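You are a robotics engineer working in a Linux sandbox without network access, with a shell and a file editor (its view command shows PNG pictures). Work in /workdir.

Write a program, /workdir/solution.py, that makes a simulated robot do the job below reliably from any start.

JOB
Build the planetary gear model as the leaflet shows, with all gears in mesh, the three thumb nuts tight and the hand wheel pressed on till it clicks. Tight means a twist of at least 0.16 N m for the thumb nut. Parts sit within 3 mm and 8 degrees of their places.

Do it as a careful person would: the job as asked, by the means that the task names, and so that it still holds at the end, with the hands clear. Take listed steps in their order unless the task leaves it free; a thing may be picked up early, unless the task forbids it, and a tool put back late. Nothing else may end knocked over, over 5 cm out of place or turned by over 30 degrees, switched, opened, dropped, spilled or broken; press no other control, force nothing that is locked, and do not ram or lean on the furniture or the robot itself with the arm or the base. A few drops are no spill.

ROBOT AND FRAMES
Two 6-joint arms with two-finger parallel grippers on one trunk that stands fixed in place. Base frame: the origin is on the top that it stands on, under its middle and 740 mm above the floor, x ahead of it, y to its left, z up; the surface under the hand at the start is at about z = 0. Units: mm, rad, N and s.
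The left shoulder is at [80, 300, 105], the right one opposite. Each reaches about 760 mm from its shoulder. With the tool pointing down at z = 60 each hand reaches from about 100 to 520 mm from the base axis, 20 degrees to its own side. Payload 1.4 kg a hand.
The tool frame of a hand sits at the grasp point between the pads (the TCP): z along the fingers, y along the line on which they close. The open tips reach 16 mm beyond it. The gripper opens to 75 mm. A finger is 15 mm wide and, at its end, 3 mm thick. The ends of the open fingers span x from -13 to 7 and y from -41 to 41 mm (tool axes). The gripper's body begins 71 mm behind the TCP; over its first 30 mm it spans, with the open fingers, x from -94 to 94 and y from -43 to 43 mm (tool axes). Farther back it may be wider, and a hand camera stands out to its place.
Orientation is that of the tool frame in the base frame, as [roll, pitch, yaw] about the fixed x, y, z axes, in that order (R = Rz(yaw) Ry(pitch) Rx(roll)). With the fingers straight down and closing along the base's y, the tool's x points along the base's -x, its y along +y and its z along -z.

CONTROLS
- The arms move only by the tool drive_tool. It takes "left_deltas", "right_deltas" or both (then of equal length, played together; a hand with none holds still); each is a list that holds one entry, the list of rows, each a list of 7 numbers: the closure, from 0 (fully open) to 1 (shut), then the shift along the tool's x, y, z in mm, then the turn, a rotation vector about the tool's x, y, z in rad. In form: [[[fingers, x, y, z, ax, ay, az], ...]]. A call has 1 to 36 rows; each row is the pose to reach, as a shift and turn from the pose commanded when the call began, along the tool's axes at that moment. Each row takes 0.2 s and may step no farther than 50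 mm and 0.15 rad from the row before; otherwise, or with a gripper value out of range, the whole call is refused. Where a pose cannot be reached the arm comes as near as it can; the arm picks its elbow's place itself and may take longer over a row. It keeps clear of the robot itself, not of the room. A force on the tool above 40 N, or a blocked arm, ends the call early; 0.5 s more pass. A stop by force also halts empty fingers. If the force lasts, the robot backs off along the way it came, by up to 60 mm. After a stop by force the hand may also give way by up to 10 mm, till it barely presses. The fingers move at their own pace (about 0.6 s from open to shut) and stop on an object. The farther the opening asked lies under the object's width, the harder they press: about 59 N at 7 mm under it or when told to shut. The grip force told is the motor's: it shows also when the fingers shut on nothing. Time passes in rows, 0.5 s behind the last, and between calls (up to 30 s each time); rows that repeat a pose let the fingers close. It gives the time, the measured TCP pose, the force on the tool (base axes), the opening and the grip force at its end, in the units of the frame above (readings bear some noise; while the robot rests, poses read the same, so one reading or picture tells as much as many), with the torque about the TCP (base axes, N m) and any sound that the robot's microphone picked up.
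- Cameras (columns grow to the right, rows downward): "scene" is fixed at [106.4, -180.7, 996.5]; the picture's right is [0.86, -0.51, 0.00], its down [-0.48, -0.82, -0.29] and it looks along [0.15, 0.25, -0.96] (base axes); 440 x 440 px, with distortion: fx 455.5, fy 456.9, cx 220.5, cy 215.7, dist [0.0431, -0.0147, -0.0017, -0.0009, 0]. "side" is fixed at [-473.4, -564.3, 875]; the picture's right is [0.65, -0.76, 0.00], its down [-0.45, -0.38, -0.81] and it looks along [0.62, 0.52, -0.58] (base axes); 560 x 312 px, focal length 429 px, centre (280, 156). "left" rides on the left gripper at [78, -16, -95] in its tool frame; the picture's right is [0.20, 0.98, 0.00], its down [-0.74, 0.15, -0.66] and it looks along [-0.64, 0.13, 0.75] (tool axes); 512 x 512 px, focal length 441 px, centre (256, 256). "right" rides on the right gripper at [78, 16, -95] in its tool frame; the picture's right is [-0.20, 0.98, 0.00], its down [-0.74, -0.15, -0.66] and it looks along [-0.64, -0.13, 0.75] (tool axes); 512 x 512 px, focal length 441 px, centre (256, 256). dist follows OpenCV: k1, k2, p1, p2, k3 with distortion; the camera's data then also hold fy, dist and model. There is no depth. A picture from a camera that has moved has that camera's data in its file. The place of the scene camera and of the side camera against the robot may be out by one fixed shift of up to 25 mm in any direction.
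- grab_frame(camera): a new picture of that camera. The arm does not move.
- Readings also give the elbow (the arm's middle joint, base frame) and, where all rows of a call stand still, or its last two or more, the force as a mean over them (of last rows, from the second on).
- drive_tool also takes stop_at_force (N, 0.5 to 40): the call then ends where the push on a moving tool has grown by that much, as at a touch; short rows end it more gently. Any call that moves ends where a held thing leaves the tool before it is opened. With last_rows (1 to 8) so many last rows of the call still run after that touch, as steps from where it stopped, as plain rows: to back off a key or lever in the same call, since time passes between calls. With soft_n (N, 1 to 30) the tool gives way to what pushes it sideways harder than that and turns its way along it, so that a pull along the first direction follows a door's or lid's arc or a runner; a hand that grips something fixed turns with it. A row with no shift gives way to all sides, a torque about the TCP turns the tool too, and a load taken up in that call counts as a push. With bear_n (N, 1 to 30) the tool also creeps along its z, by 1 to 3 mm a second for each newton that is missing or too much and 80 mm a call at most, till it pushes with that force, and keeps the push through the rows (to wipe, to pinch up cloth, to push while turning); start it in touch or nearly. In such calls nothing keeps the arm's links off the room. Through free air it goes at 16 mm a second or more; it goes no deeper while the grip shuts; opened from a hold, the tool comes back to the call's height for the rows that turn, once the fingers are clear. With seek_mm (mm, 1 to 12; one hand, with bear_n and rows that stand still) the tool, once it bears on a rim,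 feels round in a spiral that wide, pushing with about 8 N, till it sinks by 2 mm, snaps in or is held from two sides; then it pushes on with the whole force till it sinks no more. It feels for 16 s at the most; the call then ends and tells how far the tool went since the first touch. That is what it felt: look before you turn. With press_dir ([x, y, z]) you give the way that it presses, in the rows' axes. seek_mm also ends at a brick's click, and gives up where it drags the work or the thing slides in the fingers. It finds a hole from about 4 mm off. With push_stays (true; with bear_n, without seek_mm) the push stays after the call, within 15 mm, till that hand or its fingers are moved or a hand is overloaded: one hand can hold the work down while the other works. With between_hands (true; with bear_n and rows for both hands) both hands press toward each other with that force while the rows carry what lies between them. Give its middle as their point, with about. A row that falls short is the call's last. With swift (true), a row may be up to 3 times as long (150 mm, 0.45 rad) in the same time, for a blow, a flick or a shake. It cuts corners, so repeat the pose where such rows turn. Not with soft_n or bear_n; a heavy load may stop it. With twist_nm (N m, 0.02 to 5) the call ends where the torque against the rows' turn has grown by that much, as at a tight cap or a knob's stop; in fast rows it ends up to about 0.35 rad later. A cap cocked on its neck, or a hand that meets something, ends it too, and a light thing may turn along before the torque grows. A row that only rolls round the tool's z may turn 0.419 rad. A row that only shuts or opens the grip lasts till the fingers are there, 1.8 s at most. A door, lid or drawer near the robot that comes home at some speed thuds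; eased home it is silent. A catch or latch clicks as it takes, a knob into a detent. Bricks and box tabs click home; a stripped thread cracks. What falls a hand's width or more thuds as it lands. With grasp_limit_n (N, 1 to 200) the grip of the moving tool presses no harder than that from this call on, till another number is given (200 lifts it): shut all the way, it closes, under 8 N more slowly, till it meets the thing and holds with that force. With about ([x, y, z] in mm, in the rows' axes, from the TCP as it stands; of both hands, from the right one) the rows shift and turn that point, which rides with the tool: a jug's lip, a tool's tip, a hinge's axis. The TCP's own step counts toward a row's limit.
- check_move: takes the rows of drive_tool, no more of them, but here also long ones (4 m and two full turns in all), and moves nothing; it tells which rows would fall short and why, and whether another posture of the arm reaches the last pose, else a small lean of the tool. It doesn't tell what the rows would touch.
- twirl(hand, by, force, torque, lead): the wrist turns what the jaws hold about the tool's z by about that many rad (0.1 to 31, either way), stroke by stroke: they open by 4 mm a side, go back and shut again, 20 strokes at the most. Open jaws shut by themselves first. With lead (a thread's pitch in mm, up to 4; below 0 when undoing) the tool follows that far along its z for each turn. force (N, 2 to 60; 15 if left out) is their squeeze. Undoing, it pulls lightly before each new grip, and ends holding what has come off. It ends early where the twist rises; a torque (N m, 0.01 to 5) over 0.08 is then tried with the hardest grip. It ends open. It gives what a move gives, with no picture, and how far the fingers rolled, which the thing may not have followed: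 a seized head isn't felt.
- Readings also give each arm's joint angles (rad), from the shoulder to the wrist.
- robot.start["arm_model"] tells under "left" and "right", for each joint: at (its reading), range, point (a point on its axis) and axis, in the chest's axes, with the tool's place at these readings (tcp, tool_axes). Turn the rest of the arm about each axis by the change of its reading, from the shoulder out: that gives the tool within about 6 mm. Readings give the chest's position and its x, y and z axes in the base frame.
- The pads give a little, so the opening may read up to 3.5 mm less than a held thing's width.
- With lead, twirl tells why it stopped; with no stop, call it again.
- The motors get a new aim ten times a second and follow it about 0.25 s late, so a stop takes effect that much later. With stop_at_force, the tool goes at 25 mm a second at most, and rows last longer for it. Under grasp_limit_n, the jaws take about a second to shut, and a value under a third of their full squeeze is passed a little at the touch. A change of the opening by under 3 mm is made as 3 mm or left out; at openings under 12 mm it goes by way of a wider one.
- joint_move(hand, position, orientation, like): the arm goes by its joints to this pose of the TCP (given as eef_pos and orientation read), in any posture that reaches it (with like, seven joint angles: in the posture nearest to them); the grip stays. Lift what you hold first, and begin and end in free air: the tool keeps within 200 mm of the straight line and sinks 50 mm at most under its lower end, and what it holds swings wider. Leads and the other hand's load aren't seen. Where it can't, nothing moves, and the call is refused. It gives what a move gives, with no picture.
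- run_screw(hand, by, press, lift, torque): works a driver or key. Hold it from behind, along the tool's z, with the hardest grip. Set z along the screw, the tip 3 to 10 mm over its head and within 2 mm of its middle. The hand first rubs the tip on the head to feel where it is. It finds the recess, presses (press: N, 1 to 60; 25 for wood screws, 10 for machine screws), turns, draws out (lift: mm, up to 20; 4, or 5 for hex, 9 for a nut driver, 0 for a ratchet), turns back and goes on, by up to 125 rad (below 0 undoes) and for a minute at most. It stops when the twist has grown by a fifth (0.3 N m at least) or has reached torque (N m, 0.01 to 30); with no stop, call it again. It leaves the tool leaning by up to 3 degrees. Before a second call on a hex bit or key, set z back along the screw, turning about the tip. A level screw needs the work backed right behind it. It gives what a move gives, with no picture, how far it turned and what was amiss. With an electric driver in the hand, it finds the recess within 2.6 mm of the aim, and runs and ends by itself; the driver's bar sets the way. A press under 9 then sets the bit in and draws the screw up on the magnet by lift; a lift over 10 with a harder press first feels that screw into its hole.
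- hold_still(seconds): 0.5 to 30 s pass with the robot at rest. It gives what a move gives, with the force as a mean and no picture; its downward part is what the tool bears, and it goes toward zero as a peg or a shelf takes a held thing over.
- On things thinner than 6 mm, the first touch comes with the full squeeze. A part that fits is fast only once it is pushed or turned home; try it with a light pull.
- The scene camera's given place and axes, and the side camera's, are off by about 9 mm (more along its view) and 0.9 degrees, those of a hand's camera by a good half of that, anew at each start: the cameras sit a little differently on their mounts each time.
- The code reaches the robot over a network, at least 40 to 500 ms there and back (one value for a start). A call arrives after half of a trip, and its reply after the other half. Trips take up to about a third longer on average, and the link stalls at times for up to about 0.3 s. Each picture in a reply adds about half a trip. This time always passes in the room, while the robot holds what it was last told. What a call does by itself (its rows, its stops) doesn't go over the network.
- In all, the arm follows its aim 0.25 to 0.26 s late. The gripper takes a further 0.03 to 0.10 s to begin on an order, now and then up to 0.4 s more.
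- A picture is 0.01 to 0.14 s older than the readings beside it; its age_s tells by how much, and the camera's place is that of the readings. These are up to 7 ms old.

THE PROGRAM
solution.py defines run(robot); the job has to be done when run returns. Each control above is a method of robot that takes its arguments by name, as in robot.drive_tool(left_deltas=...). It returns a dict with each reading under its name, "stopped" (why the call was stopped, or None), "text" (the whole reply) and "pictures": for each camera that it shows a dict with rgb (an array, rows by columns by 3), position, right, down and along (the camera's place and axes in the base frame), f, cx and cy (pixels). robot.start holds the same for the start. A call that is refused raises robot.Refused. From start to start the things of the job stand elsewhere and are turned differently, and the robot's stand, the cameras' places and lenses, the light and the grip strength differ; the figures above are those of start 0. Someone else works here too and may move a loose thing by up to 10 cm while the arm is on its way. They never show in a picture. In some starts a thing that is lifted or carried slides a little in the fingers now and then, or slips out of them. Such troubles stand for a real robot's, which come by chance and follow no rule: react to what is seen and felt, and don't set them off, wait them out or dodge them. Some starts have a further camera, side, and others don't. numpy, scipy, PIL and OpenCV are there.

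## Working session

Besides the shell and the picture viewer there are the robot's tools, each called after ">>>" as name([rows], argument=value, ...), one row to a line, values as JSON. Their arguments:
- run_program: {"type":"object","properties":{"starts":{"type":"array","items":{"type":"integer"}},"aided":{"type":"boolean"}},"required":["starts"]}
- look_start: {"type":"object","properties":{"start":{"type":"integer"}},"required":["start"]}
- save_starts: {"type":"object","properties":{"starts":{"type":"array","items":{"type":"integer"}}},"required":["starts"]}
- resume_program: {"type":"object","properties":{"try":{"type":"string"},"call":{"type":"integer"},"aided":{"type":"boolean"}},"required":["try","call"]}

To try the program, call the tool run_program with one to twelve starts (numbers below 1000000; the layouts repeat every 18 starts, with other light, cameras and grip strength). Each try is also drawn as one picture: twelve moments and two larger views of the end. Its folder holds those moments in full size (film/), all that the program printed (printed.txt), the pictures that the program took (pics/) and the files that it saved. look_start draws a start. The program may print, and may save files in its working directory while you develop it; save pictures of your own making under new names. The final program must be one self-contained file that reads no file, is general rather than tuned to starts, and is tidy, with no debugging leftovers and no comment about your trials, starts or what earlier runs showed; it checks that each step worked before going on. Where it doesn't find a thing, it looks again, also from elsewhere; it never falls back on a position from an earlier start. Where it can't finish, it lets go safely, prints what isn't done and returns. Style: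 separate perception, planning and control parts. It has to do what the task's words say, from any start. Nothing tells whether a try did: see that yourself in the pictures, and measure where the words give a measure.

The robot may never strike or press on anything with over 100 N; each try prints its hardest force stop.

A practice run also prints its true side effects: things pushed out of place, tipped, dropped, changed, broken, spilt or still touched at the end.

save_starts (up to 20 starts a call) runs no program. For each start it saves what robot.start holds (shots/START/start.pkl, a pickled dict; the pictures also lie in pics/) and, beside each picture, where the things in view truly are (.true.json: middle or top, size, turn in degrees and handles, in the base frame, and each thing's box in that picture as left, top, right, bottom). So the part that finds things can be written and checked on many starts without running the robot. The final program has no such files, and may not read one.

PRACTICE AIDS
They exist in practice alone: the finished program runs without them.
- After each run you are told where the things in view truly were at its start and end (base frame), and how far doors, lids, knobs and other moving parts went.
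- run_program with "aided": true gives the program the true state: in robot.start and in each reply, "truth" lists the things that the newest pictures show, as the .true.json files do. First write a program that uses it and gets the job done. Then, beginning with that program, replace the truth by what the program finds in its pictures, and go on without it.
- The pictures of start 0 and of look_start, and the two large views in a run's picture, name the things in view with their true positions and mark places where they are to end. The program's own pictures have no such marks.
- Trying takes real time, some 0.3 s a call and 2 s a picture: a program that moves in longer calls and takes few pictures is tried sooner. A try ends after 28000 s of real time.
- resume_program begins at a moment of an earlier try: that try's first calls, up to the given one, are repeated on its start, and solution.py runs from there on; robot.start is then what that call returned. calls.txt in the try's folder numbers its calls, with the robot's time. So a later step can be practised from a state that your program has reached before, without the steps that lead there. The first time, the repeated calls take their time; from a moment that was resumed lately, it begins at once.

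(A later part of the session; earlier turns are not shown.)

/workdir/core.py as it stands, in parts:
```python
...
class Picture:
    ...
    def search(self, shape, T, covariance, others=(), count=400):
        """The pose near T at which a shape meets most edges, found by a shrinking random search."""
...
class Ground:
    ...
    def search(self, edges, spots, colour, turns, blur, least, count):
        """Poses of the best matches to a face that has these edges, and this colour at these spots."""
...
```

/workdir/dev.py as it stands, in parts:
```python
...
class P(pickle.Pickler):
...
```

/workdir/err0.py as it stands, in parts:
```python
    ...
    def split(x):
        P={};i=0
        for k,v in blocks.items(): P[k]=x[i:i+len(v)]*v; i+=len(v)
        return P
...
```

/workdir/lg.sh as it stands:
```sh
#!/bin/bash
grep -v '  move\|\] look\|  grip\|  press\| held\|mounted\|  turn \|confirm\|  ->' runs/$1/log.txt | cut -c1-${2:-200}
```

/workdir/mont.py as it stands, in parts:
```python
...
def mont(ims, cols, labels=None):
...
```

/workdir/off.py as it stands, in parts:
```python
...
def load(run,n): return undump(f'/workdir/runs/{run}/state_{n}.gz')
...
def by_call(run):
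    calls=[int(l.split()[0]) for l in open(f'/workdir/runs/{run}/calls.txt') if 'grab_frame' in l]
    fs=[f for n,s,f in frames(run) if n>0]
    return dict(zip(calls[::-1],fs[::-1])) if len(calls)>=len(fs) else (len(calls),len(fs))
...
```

```bash
cd /workdir && ./lg.sh 045_start134 220 | sed -n '/===== planet gear on post 1/,$p' | head -120
```

```text
[406] ===== planet gear on post 1  t=621 cpu=98 real=946 mem=305
[406] take left planet (298,154,5.9 t0|2.29/8) cost 2.9  tilt 0.40
[436]  ONPIN planet gear z 7.31 (seat 8) 0.74 seen 0.56
[436] ===== planet gear on post 1 placed z 7.31 t=664 cpu=101 real=1009 mem=305
[436] ===== planet gear on post 2  t=664 cpu=101 real=1009 mem=305
[436] take left planet (298,226,6.2 t0|2.08/7) cost 1.9  tilt 0.20
[458]  ONPIN planet gear z 7.59 (seat 8) 0.66 seen 0.85
[458] ===== planet gear on post 2 placed z 7.59 t=696 cpu=102 real=1063 mem=305
[458] ===== planet gear on post 3  t=696 cpu=102 real=1064 mem=305
[458] take left planet (299,298,6.2 t0|1.84/6) cost 3.5  tilt 0.40
[498]  ONPIN planet gear z 7.24 (seat 8) 0.68 seen 0.57
[498] ===== planet gear on post 3 placed z 7.24 t=747 cpu=105 real=1151 mem=311
[498] ===== ring gear  t=747 cpu=106 real=1151 mem=311
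[498] take left ring ge(426,248,6.0 t0|3.79/14) cost 1.9  tilt 0.20
[574] TROUBLE ('the ring gear does not go on',) <- build advance bring mount
ring gear: the ring gear does not go on
[574] ##### recover ring gear None t=880 cpu=111 real=1647 mem=451
[579] set_down [159.7  193.02  25.23] 5.995806963091727
[583] !! drive_tool None ['left hand out of reach, approached as far as the arm can']
[583] TEXT drive_tool ["left hand out of reach, approached as far as the arm can: row 3 (row 3: the arm would meet the robot's body; short by 7.0 mm and 0.035 rad)"] ['stopped', 'text', 'time', 'left hand out of reach, a
[587] search (array([165.55, 189.98,  37.32]),) ['ring gear']
[603] search (None,) []
[603] ##### recovered bridge(422,111,19.8 t0|6.02/24) hand wh(424,-382,5.8 t0|2.59/10) ring ge(162,186,0.3 t0|0.52/4) sleeve(401,-201,6.0 t0|3.50/17) sleeve(400,-260,6.0 t0|3.72/18) sleeve(400,-320,6.0 t0|2.99/15) thumb 
[603] ===== ring gear  t=925 cpu=116 real=1706 mem=451
[603] take right ring ge(162,186,0.3 t0|0.52/4) cost 1.7  tilt 0.00
[615] TROUBLE ('a planet gear seems to be off its seat',) <- build advance bring mount sight
ring gear: a planet gear seems to be off its seat
[615] ##### recover ring gear None t=945 cpu=118 real=1729 mem=451
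[619] set_down [ 144.02 -130.01    0.17] 1.6521843692412965
[635] search (None,) []
[635] ##### recovered bridge(422,111,19.8 t0|7.01/28) hand wh(424,-382,5.8 t0|2.59/10) ring ge(144,-130,0.0 t0|1.00/1) sleeve(401,-200,6.0 t0|3.50/17) sleeve(400,-260,6.0 t0|3.72/18) sleeve(400,-320,6.0 t0|2.99/15) thumb
[635] ===== ring gear  t=972 cpu=120 real=1763 mem=451
[635] take right ring ge(144,-130,0.0 t0|1.00/1) cost 1.4  tilt 0.00
[647] TROUBLE ('a planet gear seems to be off its seat',) <- build advance bring mount sight
ring gear: a planet gear seems to be off its seat
[647] ##### recover ring gear None t=989 cpu=122 real=1783 mem=451
[651] set_down [ 144.03 -129.98    0.22] 1.36793480396075
[667] search (None,) []
[667] ##### recovered bridge(422,111,19.8 t0|7.98/32) hand wh(424,-382,5.8 t0|2.59/10) ring ge(145,-130,0.0 t0|1.00/1) sleeve(401,-200,6.0 t0|3.50/17) sleeve(400,-260,6.0 t0|3.72/18) sleeve(400,-320,6.0 t0|2.99/15) thumb
[667] ===== ring gear  t=1016 cpu=124 real=1817 mem=451
[667] take right ring ge(145,-130,0.0 t0|1.00/1) cost 1.4  tilt 0.00
[679] TROUBLE ('a planet gear seems to be off its seat',) <- build advance bring mount sight
ring gear: a planet gear seems to be off its seat
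[679] ##### recover ring gear None t=1032 cpu=126 real=1838 mem=451
[683] set_down [ 144.03 -129.96    0.32] 1.345461201916331
[699] search (None,) []
[699] ##### recovered bridge(422,111,19.8 t0|9.00/36) hand wh(424,-382,5.8 t0|2.59/10) ring ge(144,-130,0.0 t0|1.00/1) sleeve(401,-200,6.0 t0|3.50/17) sleeve(400,-260,6.0 t0|3.72/18) sleeve(400,-320,6.0 t0|2.99/15) thumb
[699] ===== ring gear  t=1059 cpu=128 real=1874 mem=451
[699] take right ring ge(144,-130,0.0 t0|1.00/1) cost 1.4  tilt 0.00
[710] TROUBLE ('a planet gear seems to be off its seat',) <- build advance bring mount sight
ring gear: a planet gear seems to be off its seat
[710] ##### recover ring gear None t=1075 cpu=130 real=1895 mem=451
[714] set_down [ 144.03 -130.01    0.22] 1.583140738039053
[730] search (None,) []
[730] ##### recovered bridge(422,111,19.8 t0|10.00/40) hand wh(424,-382,5.8 t0|2.59/10) ring ge(143,-130,0.0 t0|1.00/1) sleeve(401,-201,6.0 t0|3.50/17) sleeve(400,-260,6.0 t0|3.72/18) sleeve(400,-320,6.0 t0|2.99/15) thum
[730] ===== ring gear  t=1104 cpu=132 real=1939 mem=451
[730] take right ring ge(143,-130,0.0 t0|1.00/1) cost 1.5  tilt 0.00
[741] TROUBLE ('a planet gear seems to be off its seat',) <- build advance bring mount sight
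ring gear: a planet gear seems to be off its seat
[741] ##### recover ring gear None t=1121 cpu=133 real=1960 mem=451
[745] set_down [ 144.06 -129.99    0.41] 1.5275249485174052
[761] search (None,) []
[761] ##### recovered bridge(422,111,19.7 t0|10.75/43) hand wh(424,-382,5.8 t0|2.59/10) ring ge(143,-130,0.0 t0|1.00/1) sleeve(401,-201,6.0 t0|3.50/17) sleeve(400,-260,6.0 t0|3.72/18) sleeve(400,-320,6.0 t0|2.99/15) thum
[761] ===== ring gear  t=1147 cpu=135 real=1992 mem=451
[761] take right ring ge(143,-130,0.0 t0|1.00/1) cost 1.6  tilt 0.00
[772] TROUBLE ('a planet gear seems to be off its seat',) <- build advance bring mount sight
ring gear: a planet gear seems to be off its seat
[772] ##### recover ring gear None t=1164 cpu=137 real=2011 mem=451
[776] set_down [ 144.03 -129.96    0.34] 1.3176874115146013
[792] search (None,) []
[792] ##### recovered bridge(422,111,19.7 t0|11.75/47) hand wh(424,-382,5.8 t0|2.59/10) ring ge(143,-132,0.0 t0|1.00/1) sleeve(401,-201,6.0 t0|3.64/18) sleeve(400,-260,6.0 t0|3.72/18) sleeve(400,-320,6.0 t0|2.99/15) thum
[792] ===== ring gear  t=1190 cpu=139 real=2043 mem=451
[792] take right ring ge(143,-132,0.0 t0|1.00/1) cost 1.6  tilt 0.00
[803] TROUBLE ('a planet gear seems to be off its seat',) <- build advance bring mount sight
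ring gear: a planet gear seems to be off its seat
[803] ##### recover ring gear None t=1208 cpu=141 real=2065 mem=451
[807] set_down [ 144.01 -129.99    0.06] 1.3275619059644617
[823] search (None,) []
[823] ##### recovered bridge(422,111,19.7 t0|12.72/51) hand wh(424,-382,5.8 t0|2.59/10) ring ge(144,-130,0.0 t0|1.00/1) sleeve(401,-201,6.0 t0|3.79/19) sleeve(400,-260,6.0 t0|3.72/18) sleeve(400,-320,6.0 t0|2.99/15) thum
[823] ===== ring gear  t=1234 cpu=143 real=2100 mem=451
[823] take left ring ge(144,-130,0.0 t0|1.00/1) cost 1.9  tilt 0.20
[914] TROUBLE ('the ring gear does not go on',) <- build advance bring mount
ring gear: the ring gear does not go on
[914] TROUBLE ('the ring gear has gone wrong too often',) <- build
[914] STOPPED Trouble('the ring gear has gone wrong too often')
Traceback (most recent call last):
  File "/workdir/exp.py", line 38, in run
    job.build()
    ~~~~~~~~~^^
  File "/workdir/core.py", line 2725, in build
    raise Trouble(f"the {step.name} has gone wrong too often")
core.Trouble: the ring gear has gone wrong too often
[917] set_down [167.98 152.06   0.44] 0.9399493416367298
[924] END t=1401 cpu=150 real=2671 mem=636
```

```bash
cd /workdir && awk -F'[][]' '$2>=458 && $2<=615' runs/045_start134/log.txt | grep -v '  move' | cut -c1-190 | head -190
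```

```text
[458] look left jit (0.61 -0.56 0.50 | -0.0 0.1 0.0) BASE 0.52 
[458]  ONPIN planet gear z 7.59 (seat 8) 0.66 seen 0.85
[458]  mounted sun gear 0.78 seen 0.83 (-0.01 0.16 -0.26 | -0.1 0.0 -0.2) z 7.74 yaw 0.5
[458]  mounted planet gear 0.79 seen 0.59 (0.13 0.25 -0.06 | -0.0 -0.0 0.1) z 7.94 yaw 14.9
[458] ===== planet gear on post 2 placed z 7.59 t=696 cpu=102 real=1063 mem=305
[458] ===== planet gear on post 3  t=696 cpu=102 real=1064 mem=305
[458] take left planet (299,298,6.2 t0|1.84/6) cost 3.5  tilt 0.40
[459]   grip 75.0  F[ 0.3 -1.3  1. ] T[-0.02  0.    0.  ] w75.0
[461] look left jit (0.06 -0.49 0.31 | 0.0 0.1 0.1) BASE -1.00 ring:0.75 plan:0.71
[463] look left jit (0.14 -0.25 0.15 | 0.0 0.0 0.0) BASE -1.00 ring:0.72 plan:0.72
[464]   grip 50.0  F[1.2 0.  0.4] T[-0.01  0.01 -0.01] w50.0
[468]   grip 0.0  F[-0.6  0.  -0.2] T[-0.02  0.02  0.  ] w39.0
[471] look left jit (-0.21 -0.08 -0.01 | -0.0 0.0 0.0) BASE 0.59 
[471]  held 0.55 seen 0.93 (-0.02 0.20 0.38 | -0.1 -0.0 -0.1) part in base (-19.00 -33.06 65.81 | 0.4 -0.3 -105.6)
[471]  mounted sun gear 0.62 seen 0.30 (-0.18 0.18 0.01 | 0.1 -0.2 0.2) z 8.01 yaw 0.7
[471]  mounted planet gear 0.00 seen 0.00 (-0.00 0.00 0.00 | 0.0 -0.0 0.0) z 8.00 yaw 14.9
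[471]  mounted planet gear 0.00 seen 0.00 (0.00 0.00 0.00 | 0.0 -0.0 0.0) z 8.00 yaw 14.9
[477] look left jit (0.34 0.10 -0.09 | 0.0 0.0 -0.0) BASE 0.51 
[477]  held 0.53 seen 0.38 (0.22 0.06 0.20 | -0.2 -0.3 0.2) part in base (-17.20 -29.62 20.17 | -0.1 0.1 -105.5)
[477]  mounted sun gear 0.58 seen 0.94 (-0.12 -0.37 -0.40 | -0.2 0.1 -0.7) z 7.60 yaw 0.0
[477]  mounted planet gear 0.54 seen 0.54 (0.45 -0.00 0.10 | -0.1 -0.3 -0.1) z 8.10 yaw 14.8
[477]  mounted planet gear 0.59 seen 0.38 (-0.48 0.55 -0.16 | -0.2 -0.1 -0.5) z 7.84 yaw 14.4
[482] look left jit (0.61 0.39 -0.37 | -0.0 0.0 -0.0) BASE 0.52 
[482]  held 0.54 seen 0.54 (0.17 0.15 0.33 | -0.0 -0.2 -0.1) part in base (-17.28 -30.94 23.98 | 0.5 -0.1 -105.1)
[482]  mounted sun gear 0.58 seen 0.94 (0.12 0.11 -0.53 | 0.3 0.2 0.4) z 7.47 yaw 0.4
[482]  mounted planet gear 0.55 seen 0.47 (0.33 0.12 -0.06 | -0.0 0.3 0.1) z 7.94 yaw 14.8
[482]  mounted planet gear 0.54 seen 0.26 (-0.52 0.49 -0.25 | -0.0 -0.0 -0.1) z 7.75 yaw 14.3
[486] look left jit (-0.05 -0.17 0.33 | 0.0 0.0 0.0) BASE 0.51 
[486]  held 0.57 seen 0.45 (0.36 -0.02 0.12 | -0.3 -0.4 0.1) part in base (-18.91 -30.91 20.98 | -0.4 0.3 -105.3)
[486]  mounted sun gear 0.60 seen 0.94 (0.09 0.14 -0.43 | 0.2 0.0 0.2) z 7.57 yaw 0.6
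[486]  mounted planet gear 0.53 seen 0.47 (0.42 0.06 -0.09 | 0.2 -0.1 -0.1) z 7.91 yaw 14.8
[486]  mounted planet gear 0.63 seen 0.32 (-0.50 0.50 -0.20 | 0.0 -0.1 0.1) z 7.80 yaw 14.4
[490] look left jit (0.33 0.18 -0.31 | -0.0 0.0 -0.0) BASE 0.52 
[490]  held 0.54 seen 0.56 (0.24 0.16 0.30 | 0.0 0.1 -0.1) part in base (-17.36 -31.23 24.35 | 0.7 -0.3 -106.0)
[490]  mounted sun gear 0.56 seen 0.94 (0.00 0.03 -0.44 | 0.1 0.3 -0.4) z 7.56 yaw 0.2
[490]  mounted planet gear 0.55 seen 0.47 (0.42 0.07 0.10 | 0.0 -0.0 -0.2) z 8.10 yaw 14.6
[490]  mounted planet gear 0.59 seen 0.26 (-0.47 0.50 -0.20 | 0.0 -0.0 -0.1) z 7.80 yaw 14.3
[494] look left jit (-0.38 -0.15 0.60 | 0.0 -0.0 0.0) BASE 0.53 
[494]  held 0.56 seen 0.43 (0.28 -0.04 0.14 | -0.3 -0.4 -0.0) part in base (-18.30 -30.77 21.16 | -0.4 -0.1 -104.8)
[494]  mounted sun gear 0.60 seen 0.94 (0.17 -0.22 -0.61 | -0.1 0.3 -0.0) z 7.39 yaw 0.2
[494]  mounted planet gear 0.54 seen 0.49 (0.50 0.08 0.07 | 0.1 -0.0 0.2) z 8.07 yaw 14.8
[494]  mounted planet gear 0.64 seen 0.32 (-0.51 0.43 -0.22 | -0.0 -0.1 0.2) z 7.78 yaw 14.5
[495]   press 7 3.4s F[0.2 0.4 7.5] T[ 0.03 -0.01 -0.02] w39.0 (-19.01 -32.07 5.45 | -0.9 -0.4 -104.7)
[496]   grip 47.0  F[0.7 1.2 0.7] T[ 0.01 -0.01 -0.02] w47.0
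[498] look left jit (-0.13 0.22 -0.58 | -0.1 0.0 0.0) BASE 0.52 
[498]  ONPIN planet gear z 7.24 (seat 8) 0.68 seen 0.57
[498]  mounted sun gear 0.75 seen 0.37 (-0.19 0.00 -0.23 | -0.3 -0.3 -0.1) z 7.77 yaw 0.1
[498]  mounted planet gear 0.80 seen 0.06 (0.25 -0.28 -0.02 | 0.0 0.0 -0.7) z 7.98 yaw 14.1
[498]  mounted planet gear 0.00 seen 0.00 (0.00 0.00 0.00 | -0.0 -0.0 0.0) z 8.00 yaw 14.5
[498] ===== planet gear on post 3 placed z 7.24 t=747 cpu=105 real=1151 mem=311
[498] ===== ring gear  t=747 cpu=106 real=1151 mem=311
[498] take left ring ge(426,248,6.0 t0|3.79/14) cost 1.9  tilt 0.20
[499]   grip 75.0  F[-0.8  1.4 -0.8] T[0.   0.   0.01] w75.0
[501] look left jit (-0.20 -1.01 -0.10 | 0.1 -0.0 0.1) BASE -1.00 brid:0.77 ring:0.74
[503] look left jit (-0.62 -0.36 -0.33 | 0.0 -0.1 0.0) BASE -1.00 brid:0.77 ring:0.72
[504]   grip 24.5  F[0.5 0.  0.1] T[-0.02 -0.02 -0.01] w24.8
[509]   grip 0.0  F[ 0.1 -1.   2.3] T[ 0.19  0.03 -0.01] w13.5
[512] look left jit (-0.08 -0.09 -0.14 | -0.0 0.0 0.0) BASE 0.53 
[512]  held 0.70 seen 0.35 (0.13 -0.08 0.96 | 0.2 -0.1 -0.2) part in base (-2.41 -2.07 67.66 | -0.2 -0.2 -40.6)
[512]  mounted sun gear 0.81 seen 0.34 (-0.00 0.10 -0.09 | 0.0 -0.0 -0.4) z 7.91 yaw -0.3
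[512]  mounted planet gear 0.73 seen 0.32 (-0.23 0.24 -0.09 | 0.1 -0.1 0.8) z 7.91 yaw -14.4
[512]  mounted planet gear 0.62 seen 0.11 (-0.53 0.27 -0.08 | -0.1 -0.0 1.3) z 7.92 yaw -14.3
[512]  mounted planet gear 0.75 seen 0.34 (-0.06 -0.20 -0.07 | 0.0 -0.0 0.0) z 7.93 yaw -14.3
[518] look left jit (0.46 0.39 0.02 | -0.0 0.0 0.0) BASE 0.56 
[518]  held 0.70 seen 0.35 (0.06 -0.11 0.87 | 0.1 -0.0 -0.3) part in base (1.47 -0.00 23.87 | -0.1 -0.2 -40.1)
[518]  mounted sun gear 0.84 seen 0.69 (-0.29 0.08 -0.07 | -0.1 0.2 0.7) z 7.93 yaw 0.4
[518]  mounted planet gear 0.73 seen 0.24 (-0.06 0.22 -0.14 | 0.0 -0.1 -0.3) z 7.86 yaw -14.7
[518]  mounted planet gear 0.76 seen 0.19 (-0.44 0.30 -0.17 | -0.0 -0.0 0.4) z 7.83 yaw 14.9
[518]  mounted planet gear 0.64 seen 0.49 (-0.36 -0.32 -0.16 | 0.2 -0.0 -0.4) z 7.84 yaw -14.7
[522] look left jit (0.35 0.76 -0.03 | -0.1 0.0 -0.0) BASE 0.57 
[522]  held 0.70 seen 0.35 (0.04 -0.07 0.88 | 0.1 0.0 -0.2) part in base (0.41 -0.11 22.32 | -0.1 -0.0 -39.8)
[522]  mounted sun gear 0.90 seen 0.67 (-0.24 0.11 -0.10 | -0.1 0.2 -0.2) z 7.90 yaw 0.1
[522]  mounted planet gear 0.72 seen 0.21 (-0.11 0.16 -0.09 | 0.0 -0.0 -0.0) z 7.91 yaw -14.8
[522]  mounted planet gear 0.72 seen 0.21 (-0.43 0.37 -0.15 | -0.0 0.0 0.3) z 7.85 yaw 14.8
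[522]  mounted planet gear 0.67 seen 0.52 (-0.40 -0.32 -0.16 | 0.3 -0.1 0.1) z 7.84 yaw -14.7
[523]   press 4 6.3s F[0.  0.9 3.4] T[ 0.1  -0.04 -0.01] w13.5 (-0.31 2.20 16.61 | 0.4 0.0 -39.8)
[529] look left jit (0.31 0.13 -0.01 | 0.0 -0.0 -0.0) BASE 0.59 
[529]  held 0.70 seen 0.35 (-0.06 0.01 0.90 | 0.1 0.0 -0.2) part in base (-1.05 -0.11 23.83 | -0.1 0.0 -39.8)
[529]  mounted sun gear 0.86 seen 0.68 (0.38 0.15 -0.13 | -0.0 0.1 -1.6) z 7.87 yaw -1.5
[529]  mounted planet gear 0.71 seen 0.17 (0.24 -0.04 -0.09 | 0.1 -0.0 5.3) z 7.91 yaw -9.5
[529]  mounted planet gear 0.46 seen 0.21 (1.40 0.49 0.23 | -0.1 0.0 1.7) z 8.23 yaw -13.5
[529]  mounted planet gear 0.68 seen 0.52 (-0.28 -0.54 -0.23 | 0.0 -0.0 -2.1) z 7.77 yaw 13.2
[533] look left jit (0.10 -0.12 -0.07 | 0.0 -0.0 -0.1) BASE 0.59 
[533]  held 0.71 seen 0.35 (-0.10 0.01 0.86 | 0.1 0.1 -0.1) part in base (-0.39 -1.04 23.30 | -0.3 -0.0 -40.1)
[533]  mounted sun gear 0.87 seen 0.68 (0.37 0.19 -0.15 | -0.0 0.1 0.1) z 7.85 yaw -1.4
[533]  mounted planet gear 0.73 seen 0.17 (0.33 -0.07 -0.05 | -0.0 -0.0 5.1) z 7.95 yaw -9.7
[533]  mounted planet gear 0.47 seen 0.20 (1.37 0.37 0.25 | -0.1 -0.0 0.2) z 8.25 yaw -13.3
[533]  mounted planet gear 0.70 seen 0.52 (-0.20 -0.52 -0.22 | -0.1 -0.0 0.0) z 7.78 yaw 13.2
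[535] look left jit (0.17 -0.04 0.12 | 0.1 -0.0 -0.0) BASE 0.60 
[535]  held 0.71 seen 0.35 (-0.12 0.03 0.87 | 0.1 0.1 -0.1) part in base (0.22 -0.31 23.40 | 0.1 -0.0 -40.0)
[535]  mounted sun gear 0.85 seen 0.69 (0.36 0.13 -0.09 | -0.1 0.1 -0.1) z 7.91 yaw -1.5
[535]  mounted planet gear 0.74 seen 0.19 (0.17 -0.00 -0.08 | 0.0 -0.0 5.4) z 7.92 yaw -9.3
[535]  mounted planet gear 0.44 seen 0.20 (1.29 0.43 0.28 | -0.0 -0.0 -0.3) z 8.28 yaw -13.5
[535]  mounted planet gear 0.68 seen 0.53 (-0.32 -0.44 -0.19 | 0.1 0.1 0.3) z 7.81 yaw 13.5
[536]   press 4 6.5s F[-0.7 -0.4  3.6] T[ 0.15 -0.07  0.01] w13.5 (0.12 1.62 17.56 | 0.5 0.0 -39.9)
[540] look left jit (0.04 0.18 0.22 | -0.0 -0.0 -0.0) BASE 0.61 
[540]  held 0.71 seen 0.35 (-0.19 0.13 0.91 | 0.2 0.1 0.1) part in base (-0.06 -0.83 23.07 | -0.0 -0.0 -39.9)
[540]  mounted sun gear 0.86 seen 0.68 (0.32 0.20 -0.13 | -0.1 0.1 0.1) z 7.87 yaw -1.3
[540]  mounted planet gear 0.71 seen 0.17 (0.20 0.01 -0.06 | 0.0 0.0 4.5) z 7.94 yaw -10.3
[540]  mounted planet gear 0.48 seen 0.20 (1.31 0.49 0.21 | -0.1 -0.0 0.2) z 8.21 yaw -13.3
[540]  mounted planet gear 0.68 seen 0.55 (-0.26 -0.17 -0.15 | -0.0 0.0 1.1) z 7.85 yaw 14.6
[541]   press 4 6.4s F[ 0.8 -0.9  3. ] T[ 0.18 -0.04  0.  ] w13.5 (-0.55 1.72 16.96 | 0.4 0.2 -39.8)
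[547] look left jit (-0.06 -0.19 -0.06 | -0.0 -0.0 0.1) BASE 0.60 
[547]  held 0.70 seen 0.35 (-0.23 0.18 0.88 | 0.2 0.1 0.2) part in base (0.29 0.49 24.13 | 0.2 -0.1 -40.0)
[547]  mounted sun gear 0.86 seen 0.68 (0.25 0.24 -0.05 | -0.1 0.0 0.9) z 7.95 yaw -0.5
[547]  mounted planet gear 0.76 seen 0.23 (0.16 0.11 -0.14 | 0.0 -0.1 4.2) z 7.86 yaw -10.6
[547]  mounted planet gear 0.48 seen 0.20 (1.21 0.46 0.22 | -0.1 -0.0 -0.3) z 8.22 yaw -13.8
[547]  mounted planet gear 0.67 seen 0.54 (-0.35 -0.16 -0.15 | 0.0 0.1 -0.9) z 7.85 yaw 13.7
[548]   press 4 6.6s F[-1.6 -0.2  3.9] T[ 0.15 -0.04 -0.02] w13.5 (-0.09 1.61 17.25 | 0.3 0.1 -39.9)
[554] look left jit (0.09 0.19 0.37 | 0.1 -0.0 -0.0) BASE 0.57 
[554]  held 0.70 seen 0.35 (-0.32 0.27 0.93 | 0.3 0.2 0.3) part in base (-1.27 1.29 20.89 | 0.2 0.2 -39.4)
[554]  mounted sun gear 0.85 seen 0.66 (0.34 0.23 -0.17 | -0.1 0.1 -0.0) z 7.83 yaw -0.5
[554]  mounted planet gear 0.71 seen 0.17 (0.09 0.16 -0.13 | 0.1 -0.1 -0.2) z 7.87 yaw -10.8
[554]  mounted planet gear 0.41 seen 0.29 (0.88 0.54 0.10 | -0.1 0.0 0.1) z 8.10 yaw -13.7
[554]  mounted planet gear 0.70 seen 0.49 (-0.24 -0.32 -0.23 | -0.1 0.0 -0.6) z 7.77 yaw 13.0
[558] look left jit (0.11 0.31 0.06 | 0.0 -0.0 -0.0) BASE 0.60 
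[558]  held 0.69 seen 0.35 (-0.36 0.27 0.92 | 0.3 0.2 0.2) part in base (-0.54 -0.14 24.23 | -0.1 -0.1 -39.8)
[558]  mounted sun gear 0.85 seen 0.69 (0.35 0.30 -0.15 | -0.0 0.1 -0.1) z 7.85 yaw -0.6
[558]  mounted planet gear 0.73 seen 0.19 (0.09 0.10 -0.11 | 0.1 -0.0 -0.0) z 7.89 yaw -10.6
[558]  mounted planet gear 0.47 seen 0.20 (1.36 0.39 0.25 | -0.1 0.0 0.5) z 8.25 yaw -13.2
[558]  mounted planet gear 0.69 seen 0.55 (-0.32 -0.28 -0.21 | -0.0 0.1 0.0) z 7.79 yaw 13.0
[559]   press 4 6.7s F[-0.4 -0.3  3. ] T[ 0.16 -0.04  0.03] w13.5 (-0.45 1.70 16.97 | 0.3 -0.1 -39.7)
[565] look left jit (-0.15 -0.31 0.09 | 0.0 -0.0 0.0) BASE 0.60 
[565]  held 0.71 seen 0.35 (-0.42 0.35 0.94 | 0.4 0.3 0.2) part in base (0.19 -0.27 22.94 | 0.1 0.0 -39.6)
[565]  mounted sun gear 0.85 seen 0.68 (0.35 0.31 -0.16 | -0.1 0.1 -0.7) z 7.84 yaw -1.3
[565]  mounted planet gear 0.77 seen 0.18 (0.27 0.07 -0.12 | 0.0 -0.0 1.3) z 7.88 yaw -9.3
[565]  mounted planet gear 0.46 seen 0.20 (1.28 0.45 0.24 | -0.1 -0.0 -0.5) z 8.24 yaw -13.7
[565]  mounted planet gear 0.69 seen 0.54 (-0.32 -0.20 -0.20 | 0.0 0.1 0.8) z 7.80 yaw 13.8
[566]   press 4 6.4s F[-1.6 -0.7  3.8] T[ 0.17 -0.07  0.02] w13.5 (-0.03 1.18 16.80 | 0.5 0.3 -39.6)
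[572] look left jit (-0.15 -0.08 0.12 | 0.0 -0.0 0.0) BASE 0.58 
[572]  held 0.71 seen 0.35 (-0.48 0.42 0.96 | 0.4 0.3 0.3) part in base (-0.15 0.87 21.99 | 0.1 0.0 -39.5)
[572]  mounted sun gear 0.86 seen 0.66 (0.25 0.22 -0.10 | -0.1 0.1 -0.1) z 7.90 yaw -1.4
[572]  mounted planet gear 0.74 seen 0.19 (0.14 0.17 -0.13 | 0.0 -0.0 0.6) z 7.87 yaw -10.0
[572]  mounted planet gear 0.39 seen 0.24 (0.73 0.57 0.08 | -0.1 -0.0 -0.6) z 8.08 yaw -13.9
[572]  mounted planet gear 0.69 seen 0.52 (-0.33 -0.18 -0.19 | -0.0 0.1 1.3) z 7.81 yaw -14.8
[573]   press 4 6.2s F[-0.5  0.3  3.4] T[ 0.14 -0.07  0.  ] w13.5 (-0.20 1.59 17.27 | 0.2 0.1 -39.5)
[574] TROUBLE ('the ring gear does not go on',) <- build advance bring mount
[574] ##### recover ring gear None t=880 cpu=111 real=1647 mem=451
[579] look left jit (-0.34 0.50 0.83 | 0.0 0.0 -0.0) BASE 0.58 
[579] set_down [159.7  193.02  25.23] 5.995806963091727
[581] look left jit (0.00 0.00 0.00 | 0.0 0.0 0.0) BASE -1.00 
[581]  held 0.71 seen 0.38 (0.00 0.00 0.00 | 0.0 0.0 0.0) part in base (-139.08 267.56 27.92 | 3.1 0.0 20.6)
[583] !! drive_tool None ['left hand out of reach, approached as far as the arm can']
[583] TEXT drive_tool ["left hand out of reach, approached as far as the arm can: row 3 (row 3: the arm would meet the robot's body; short by 7.0 mm and 0.035 rad)"] ['stopped', 'text', 'tim
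[584]   grip 22.0  F[-1.  -0.7  0.6] T[ 0.   -0.01  0.02] w22.0
[587]   grip 75.0  F[-0.8  0.2 -0.5] T[ 0.03 -0.02  0.  ] w75.0
[587] search (array([165.55, 189.98,  37.32]),) ['ring gear']
[589] look left jit (0.02 0.10 0.11 | -0.0 0.0 -0.0) BASE 0.58 brid:0.71
[589] confirm ring ge(162,186,0.2 t0|0.22/1)
[591] look left jit (-0.24 -0.12 0.24 | 0.1 -0.1 -0.1) BASE -1.00 brid:0.73 ring:0.70
[593] look left jit (-0.26 0.27 -0.12 | -0.1 -0.1 -0.0) BASE -1.00 ring:0.71
[593]   -> ring ge(162,186,0.3 t0|0.52/4)
[594]   grip 75.0  F[ 0.  -0.1  0.5] T[-0.01  0.03  0.  ] w74.5
[597] look right jit (-0.14 0.83 -0.06 | -0.1 -0.1 -0.2) BASE 0.54 brid:0.76
[599] look right jit (0.09 0.62 -0.14 | -0.1 -0.0 -0.1) BASE 0.54 brid:0.77
[599]  mounted sun gear 0.91 seen 0.93 (0.45 0.28 -0.13 | 0.0 0.0 -0.7) z 7.87 yaw -2.2
[599]  mounted planet gear 0.80 seen 0.62 (-0.02 0.07 0.01 | -0.0 0.0 1.3) z 8.01 yaw -9.3
[599]  mounted planet gear 0.24 seen 0.66 (-1.26 1.29 0.14 | -0.1 -0.1 -8.6) z 8.14 yaw 8.2
[599]  mounted planet gear 0.77 seen 0.83 (-0.20 -0.21 -0.01 | -0.1 -0.0 -0.9) z 7.99 yaw 14.3
[601] look right jit (-0.56 0.37 0.01 | -0.0 -0.0 0.0) BASE 0.59 brid:0.74
[601]  mounted sun gear 0.97 seen 0.87 (0.37 0.15 -0.14 | 0.0 0.0 -0.1) z 7.86 yaw -2.2
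[601]  mounted planet gear 0.84 seen 0.83 (-0.14 0.01 0.08 | 0.1 -0.0 -0.0) z 8.08 yaw -9.3
[601]  mounted planet gear 0.27 seen 0.74 (-1.53 1.48 0.43 | -0.1 -0.1 1.9) z 8.43 yaw -11.4
[601]  mounted planet gear 0.81 seen 0.82 (-0.13 -0.21 0.04 | 0.0 -0.1 -0.0) z 8.04 yaw 14.2
[603] look right jit (-0.33 -0.31 0.15 | -0.0 0.0 0.1) BASE 0.58 
[603]  mounted sun gear 0.77 seen 0.93 (0.42 0.13 -0.00 | -0.1 0.0 0.2) z 8.00 yaw -2.0
[603]  mounted planet gear 0.74 seen 0.66 (0.20 0.07 -0.02 | -0.0 0.1 -0.0) z 7.98 yaw -9.4
[603]  mounted planet gear 0.34 seen 0.85 (-0.24 1.90 -0.05 | -0.1 -0.1 2.8) z 7.95 yaw -10.5
[603]  mounted planet gear 0.80 seen 0.84 (-0.22 -0.27 -0.08 | 0.0 0.0 0.1) z 7.92 yaw 14.3
[603] search (None,) []
[603] ##### recovered bridge(422,111,19.8 t0|6.02/24) hand wh(424,-382,5.8 t0|2.59/10) ring ge(162,186,0.3 t0|0.52/4) sleeve(401,-201,6.0 t0|3.50/17) sleeve(400,-260,6.0 t0|3.72/18) sleeve(4
[603] ===== ring gear  t=925 cpu=116 real=1706 mem=451
[603] take right ring ge(162,186,0.3 t0|0.52/4) cost 1.7  tilt 0.00
[605] look right jit (-0.00 -0.01 0.19 | 0.0 -0.0 -0.0) BASE -1.00 ring:0.68
[607] look right jit (-0.07 -0.02 0.17 | -0.0 0.0 -0.0) BASE -1.00 ring:0.66
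[608]   grip 24.5  F[-0.8 -0.3  0.5] T[ 0.01 -0.01 -0.02] w24.8
[612]   grip 0.0  F[0.7 0.1 1.5] T[ 0.    0.07 -0.03] w14.2
[615] look right jit (0.09 -0.04 -0.12 | -0.1 0.1 0.0) BASE 0.52 
[615]  held 0.61 seen 0.39 (-3.95 1.70 0.90 | 0.2 0.0 4.2) part in base (0.47 4.65 66.22 | -0.5 0.1 -54.8)
[615]  mounted sun gear 1.00 seen 0.62 (0.06 -0.07 -0.01 | 0.0 0.1 -0.6) z 7.99 yaw -2.7
[615]  mounted planet gear 0.80 seen 0.66 (-0.04 0.12 0.01 | -0.0 0.1 -0.5) z 8.01 yaw -9.9
[615]  mounted planet gear 0.23 seen 0.64 (-1.00 0.10 -0.01 | -0.0 -0.1 0.3) z 7.99 yaw -13.0
[615]  mounted planet gear 0.69 seen 0.25 (-0.46 -0.73 0.02 | 0.1 -0.1 -1.0) z 8.02 yaw 13.3
[615] TROUBLE ('a planet gear seems to be off its seat',) <- build advance bring mount sight
[615] ##### recover ring gear None t=945 cpu=118 real=1729 mem=451
```

```bash
cd /workdir && cat off.py mont.py && cat > o25.py <<'E'
from off import *
from mont import mont
run='045_start134'; job=load(run,498); P=by_call(run)
ims=[];labs=[]
for c in (522,529,599,601,603,572):
    p=P[c]; im=cv2.imread(p if isinstance(p,str) else p[0]); ims.append(im); labs.append(c)
cv2.imwrite('view/a.png',mont(ims,3,labs))
E
python3 o25.py
```

```text
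"""offline: views from a run's pictures"""
from dev import *
import dev,json
class Refused(Exception): pass
class FR: start={}; Refused=Refused
dev.R=Rec(FR())
def load(run,n): return undump(f'/workdir/runs/{run}/state_{n}.gz')
def frames(run,side=None):
    out=[]
    for f in glob.glob(f'/workdir/runs/{run}/pics/*.png'):
        n,s=os.path.basename(f)[:-4].split('_')
        if s in ('left','right') and side in (None,s): out.append((int(n),s,f))
    return sorted(out)
def view(job,f,opening=75):
    side=f[:-4].split('_')[-1]; h=job.hands[side=='right']
    fr={k:np.array(v) if isinstance(v,list) else v for k,v in json.load(open(f[:-3]+'json')).items()}; fr['rgb']=cv2.imread(f)[:,:,::-1].copy()
    p=Picture(fr,h.arm.balance); p.mask_gripper(h.arm.mount,opening)
    return View(h.arm,h.linkage.angles(p.reported@inverse(nominal_mount(side))),np.zeros(6),p)
def draw(v,items,s=2,box=None):
    pic=v.picture; im=cv2.resize((255*(pic.rgb[:,:,::-1]/255.)**.7).astype(np.uint8),None,fx=s,fy=s,interpolation=cv2.INTER_CUBIC)
    for shape,T,col in items:
        for p in pic.project(apply(T,pic.visible(shape,T,spacing=5)[0][:,:3])): cv2.circle(im,tuple((((p+.5)*s-.5)*16).astype(int)),12,col,-1,cv2.LINE_AA,4)
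    if box is not None:
        c=(pic.project(box[0])*s).astype(int); r=box[1]*s; im=np.pad(im,((r,r),(r,r),(0,0)))[max(c[1],0):c[1]+2*r,max(c[0],0):c[0]+2*r]
    return im[::-1,::-1].copy()
def by_call(run):
    calls=[int(l.split()[0]) for l in open(f'/workdir/runs/{run}/calls.txt') if 'grab_frame' in l]
    fs=[f for n,s,f in frames(run) if n>0]
    return dict(zip(calls[::-1],fs[::-1])) if len(calls)>=len(fs) else (len(calls),len(fs))
def closeup(v,items,point,r=40,s=5):
    im=cv2.resize((255*(v.picture.rgb[:,:,::-1]/255.)**.75).astype(np.uint8),None,fx=s,fy=s,interpolation=cv2.INTER_CUBIC)
    for shape,T in items:
        for p in v.picture.project(apply(T,v.picture.visible(shape,T)[0][:,:3])): cv2.circle(im,tuple(((p+.5)*s).astype(int)),1,(0,255,0),-1)
    c=np.clip((v.picture.project(point)*s).astype(int),0,511*s); r*=s
    return np.pad(im,((r,r),(r,r),(0,0)))[c[1]:c[1]+2*r,c[0]:c[0]+2*r][::-1,::-1].copy()
import sys, cv2, numpy as np
def mont(ims, cols, labels=None):
    h=max(i.shape[0] for i in ims); w=max(i.shape[1] for i in ims)
    rows=(len(ims)+cols-1)//cols
    M=np.zeros((rows*h,cols*w,3),np.uint8)
    for k,i in enumerate(ims):
        r,c=divmod(k,cols)
        M[r*h:r*h+i.shape[0],c*w:c*w+i.shape[1]]=i
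        if labels: cv2.putText(M,str(labels[k]),(c*w+4,r*h+16),cv2.FONT_HERSHEY_SIMPLEX,0.5,(0,255,255),1,cv2.LINE_AA)
    return M
if __name__=='__main__':
    out=sys.argv[1]; cols=int(sys.argv[2]); s=float(sys.argv[3])
    ims=[cv2.resize(cv2.imread(f),None,fx=s,fy=s,interpolation=cv2.INTER_CUBIC if s>1 else cv2.INTER_AREA) for f in sys.argv[4:]]
    cv2.imwrite(out,mont(ims,cols,[f[-28:] for f in sys.argv[4:]]))
```

View /workdir/view/a.png

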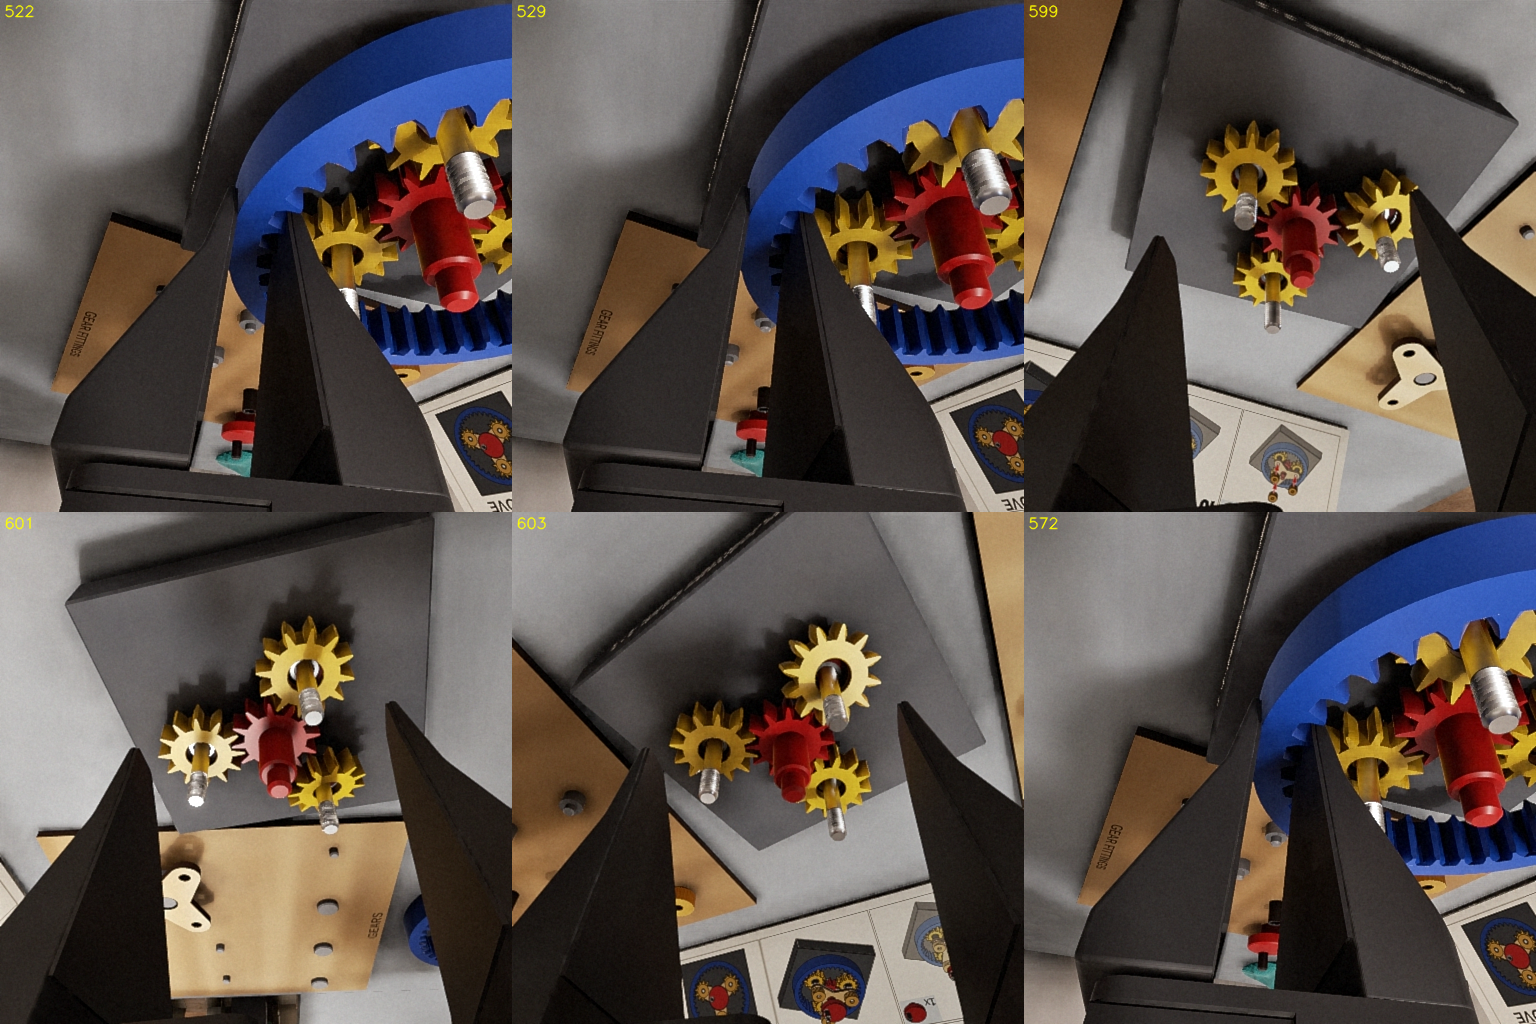

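```bash
cd /workdir && cat > o26.py <<'E'
import glob,re,sys
import numpy as np
what=sys.argv[1]
for f in sorted(glob.glob('runs/0[34][0-9]_start*/log.txt')):
    if f[5:8]<'035': continue
    cur=None; last=None; out=[]; tk=''
    for l in open(f):
        if '=====' in l: cur=l.split('=====')[1].strip()
        if not cur or not cur.startswith(what): continue
        if ' take ' in l: out.append(l.split()[2][0]+l.split('tilt')[1].strip())
        m=re.search(r'held .*part in base \((.*)\)',l)
        if m: last=[float(x) for x in m.group(1).replace('|','').split()]
        m=re.search(r'press .* F\[(.*?)\].*w[\d.]+ \((.*)\)',l)
        if m and last:
            a=[float(x) for x in m.group(2).replace('|','').split()]
            out.append('[%.1f %.1f %.1f>%.1f %.1f %.1f]'%(*last[:3],*a[:3]))
    if out: print(f[5:-8],*out[:6])
E
python3 o26.py ring
```

```text
039_start72 l0.00 [0.4 -0.2 23.1>0.8 0.9 0.1]
039_start73 l0.00 [-0.0 0.2 23.1>0.7 1.2 -0.6]
039_start75 l0.00 [-0.1 -1.0 22.2>0.4 -0.3 -0.3]
039_start76 l0.00 [0.3 -0.2 22.8>0.2 0.7 0.7]
039_start78 l0.00 [0.1 -0.1 24.7>1.1 0.7 0.8]
039_start79 l0.00 [-0.5 0.1 22.5>1.0 1.1 0.6]
039_start80 l0.20 [-0.4 0.4 23.8>-0.3 0.7 -0.5]
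039_start81 l0.00 [-0.4 0.3 23.2>0.8 0.9 -0.2]
043_start100 l0.00 [0.0 -0.6 22.9>0.3 0.2 0.3]
043_start103 l0.00 [-0.0 -0.1 24.0>-0.1 0.3 -0.1]
043_start104 l0.20 [-0.7 0.4 23.4>-0.4 0.9 0.1]
043_start106 l0.20 [-0.1 -0.1 22.3>0.7 -0.3 0.1]
043_start107 l0.20 [-0.1 -0.4 22.4>0.7 -0.1 0.5]
043_start92 l0.00 [-0.3 0.7 22.8>0.1 0.8 -0.1]
043_start95 l0.20 [0.4 0.3 23.1>1.2 -0.1 -0.2]Traceback (most recent call last):
  File "/workdir/o26.py", line 10, in <module>
    if ' take ' in l: out.append(l.split()[2][0]+l.split('tilt')[1].strip())
                                                 ~~~~~~~~~~~~~~~^^^
IndexError: list index out of range
```

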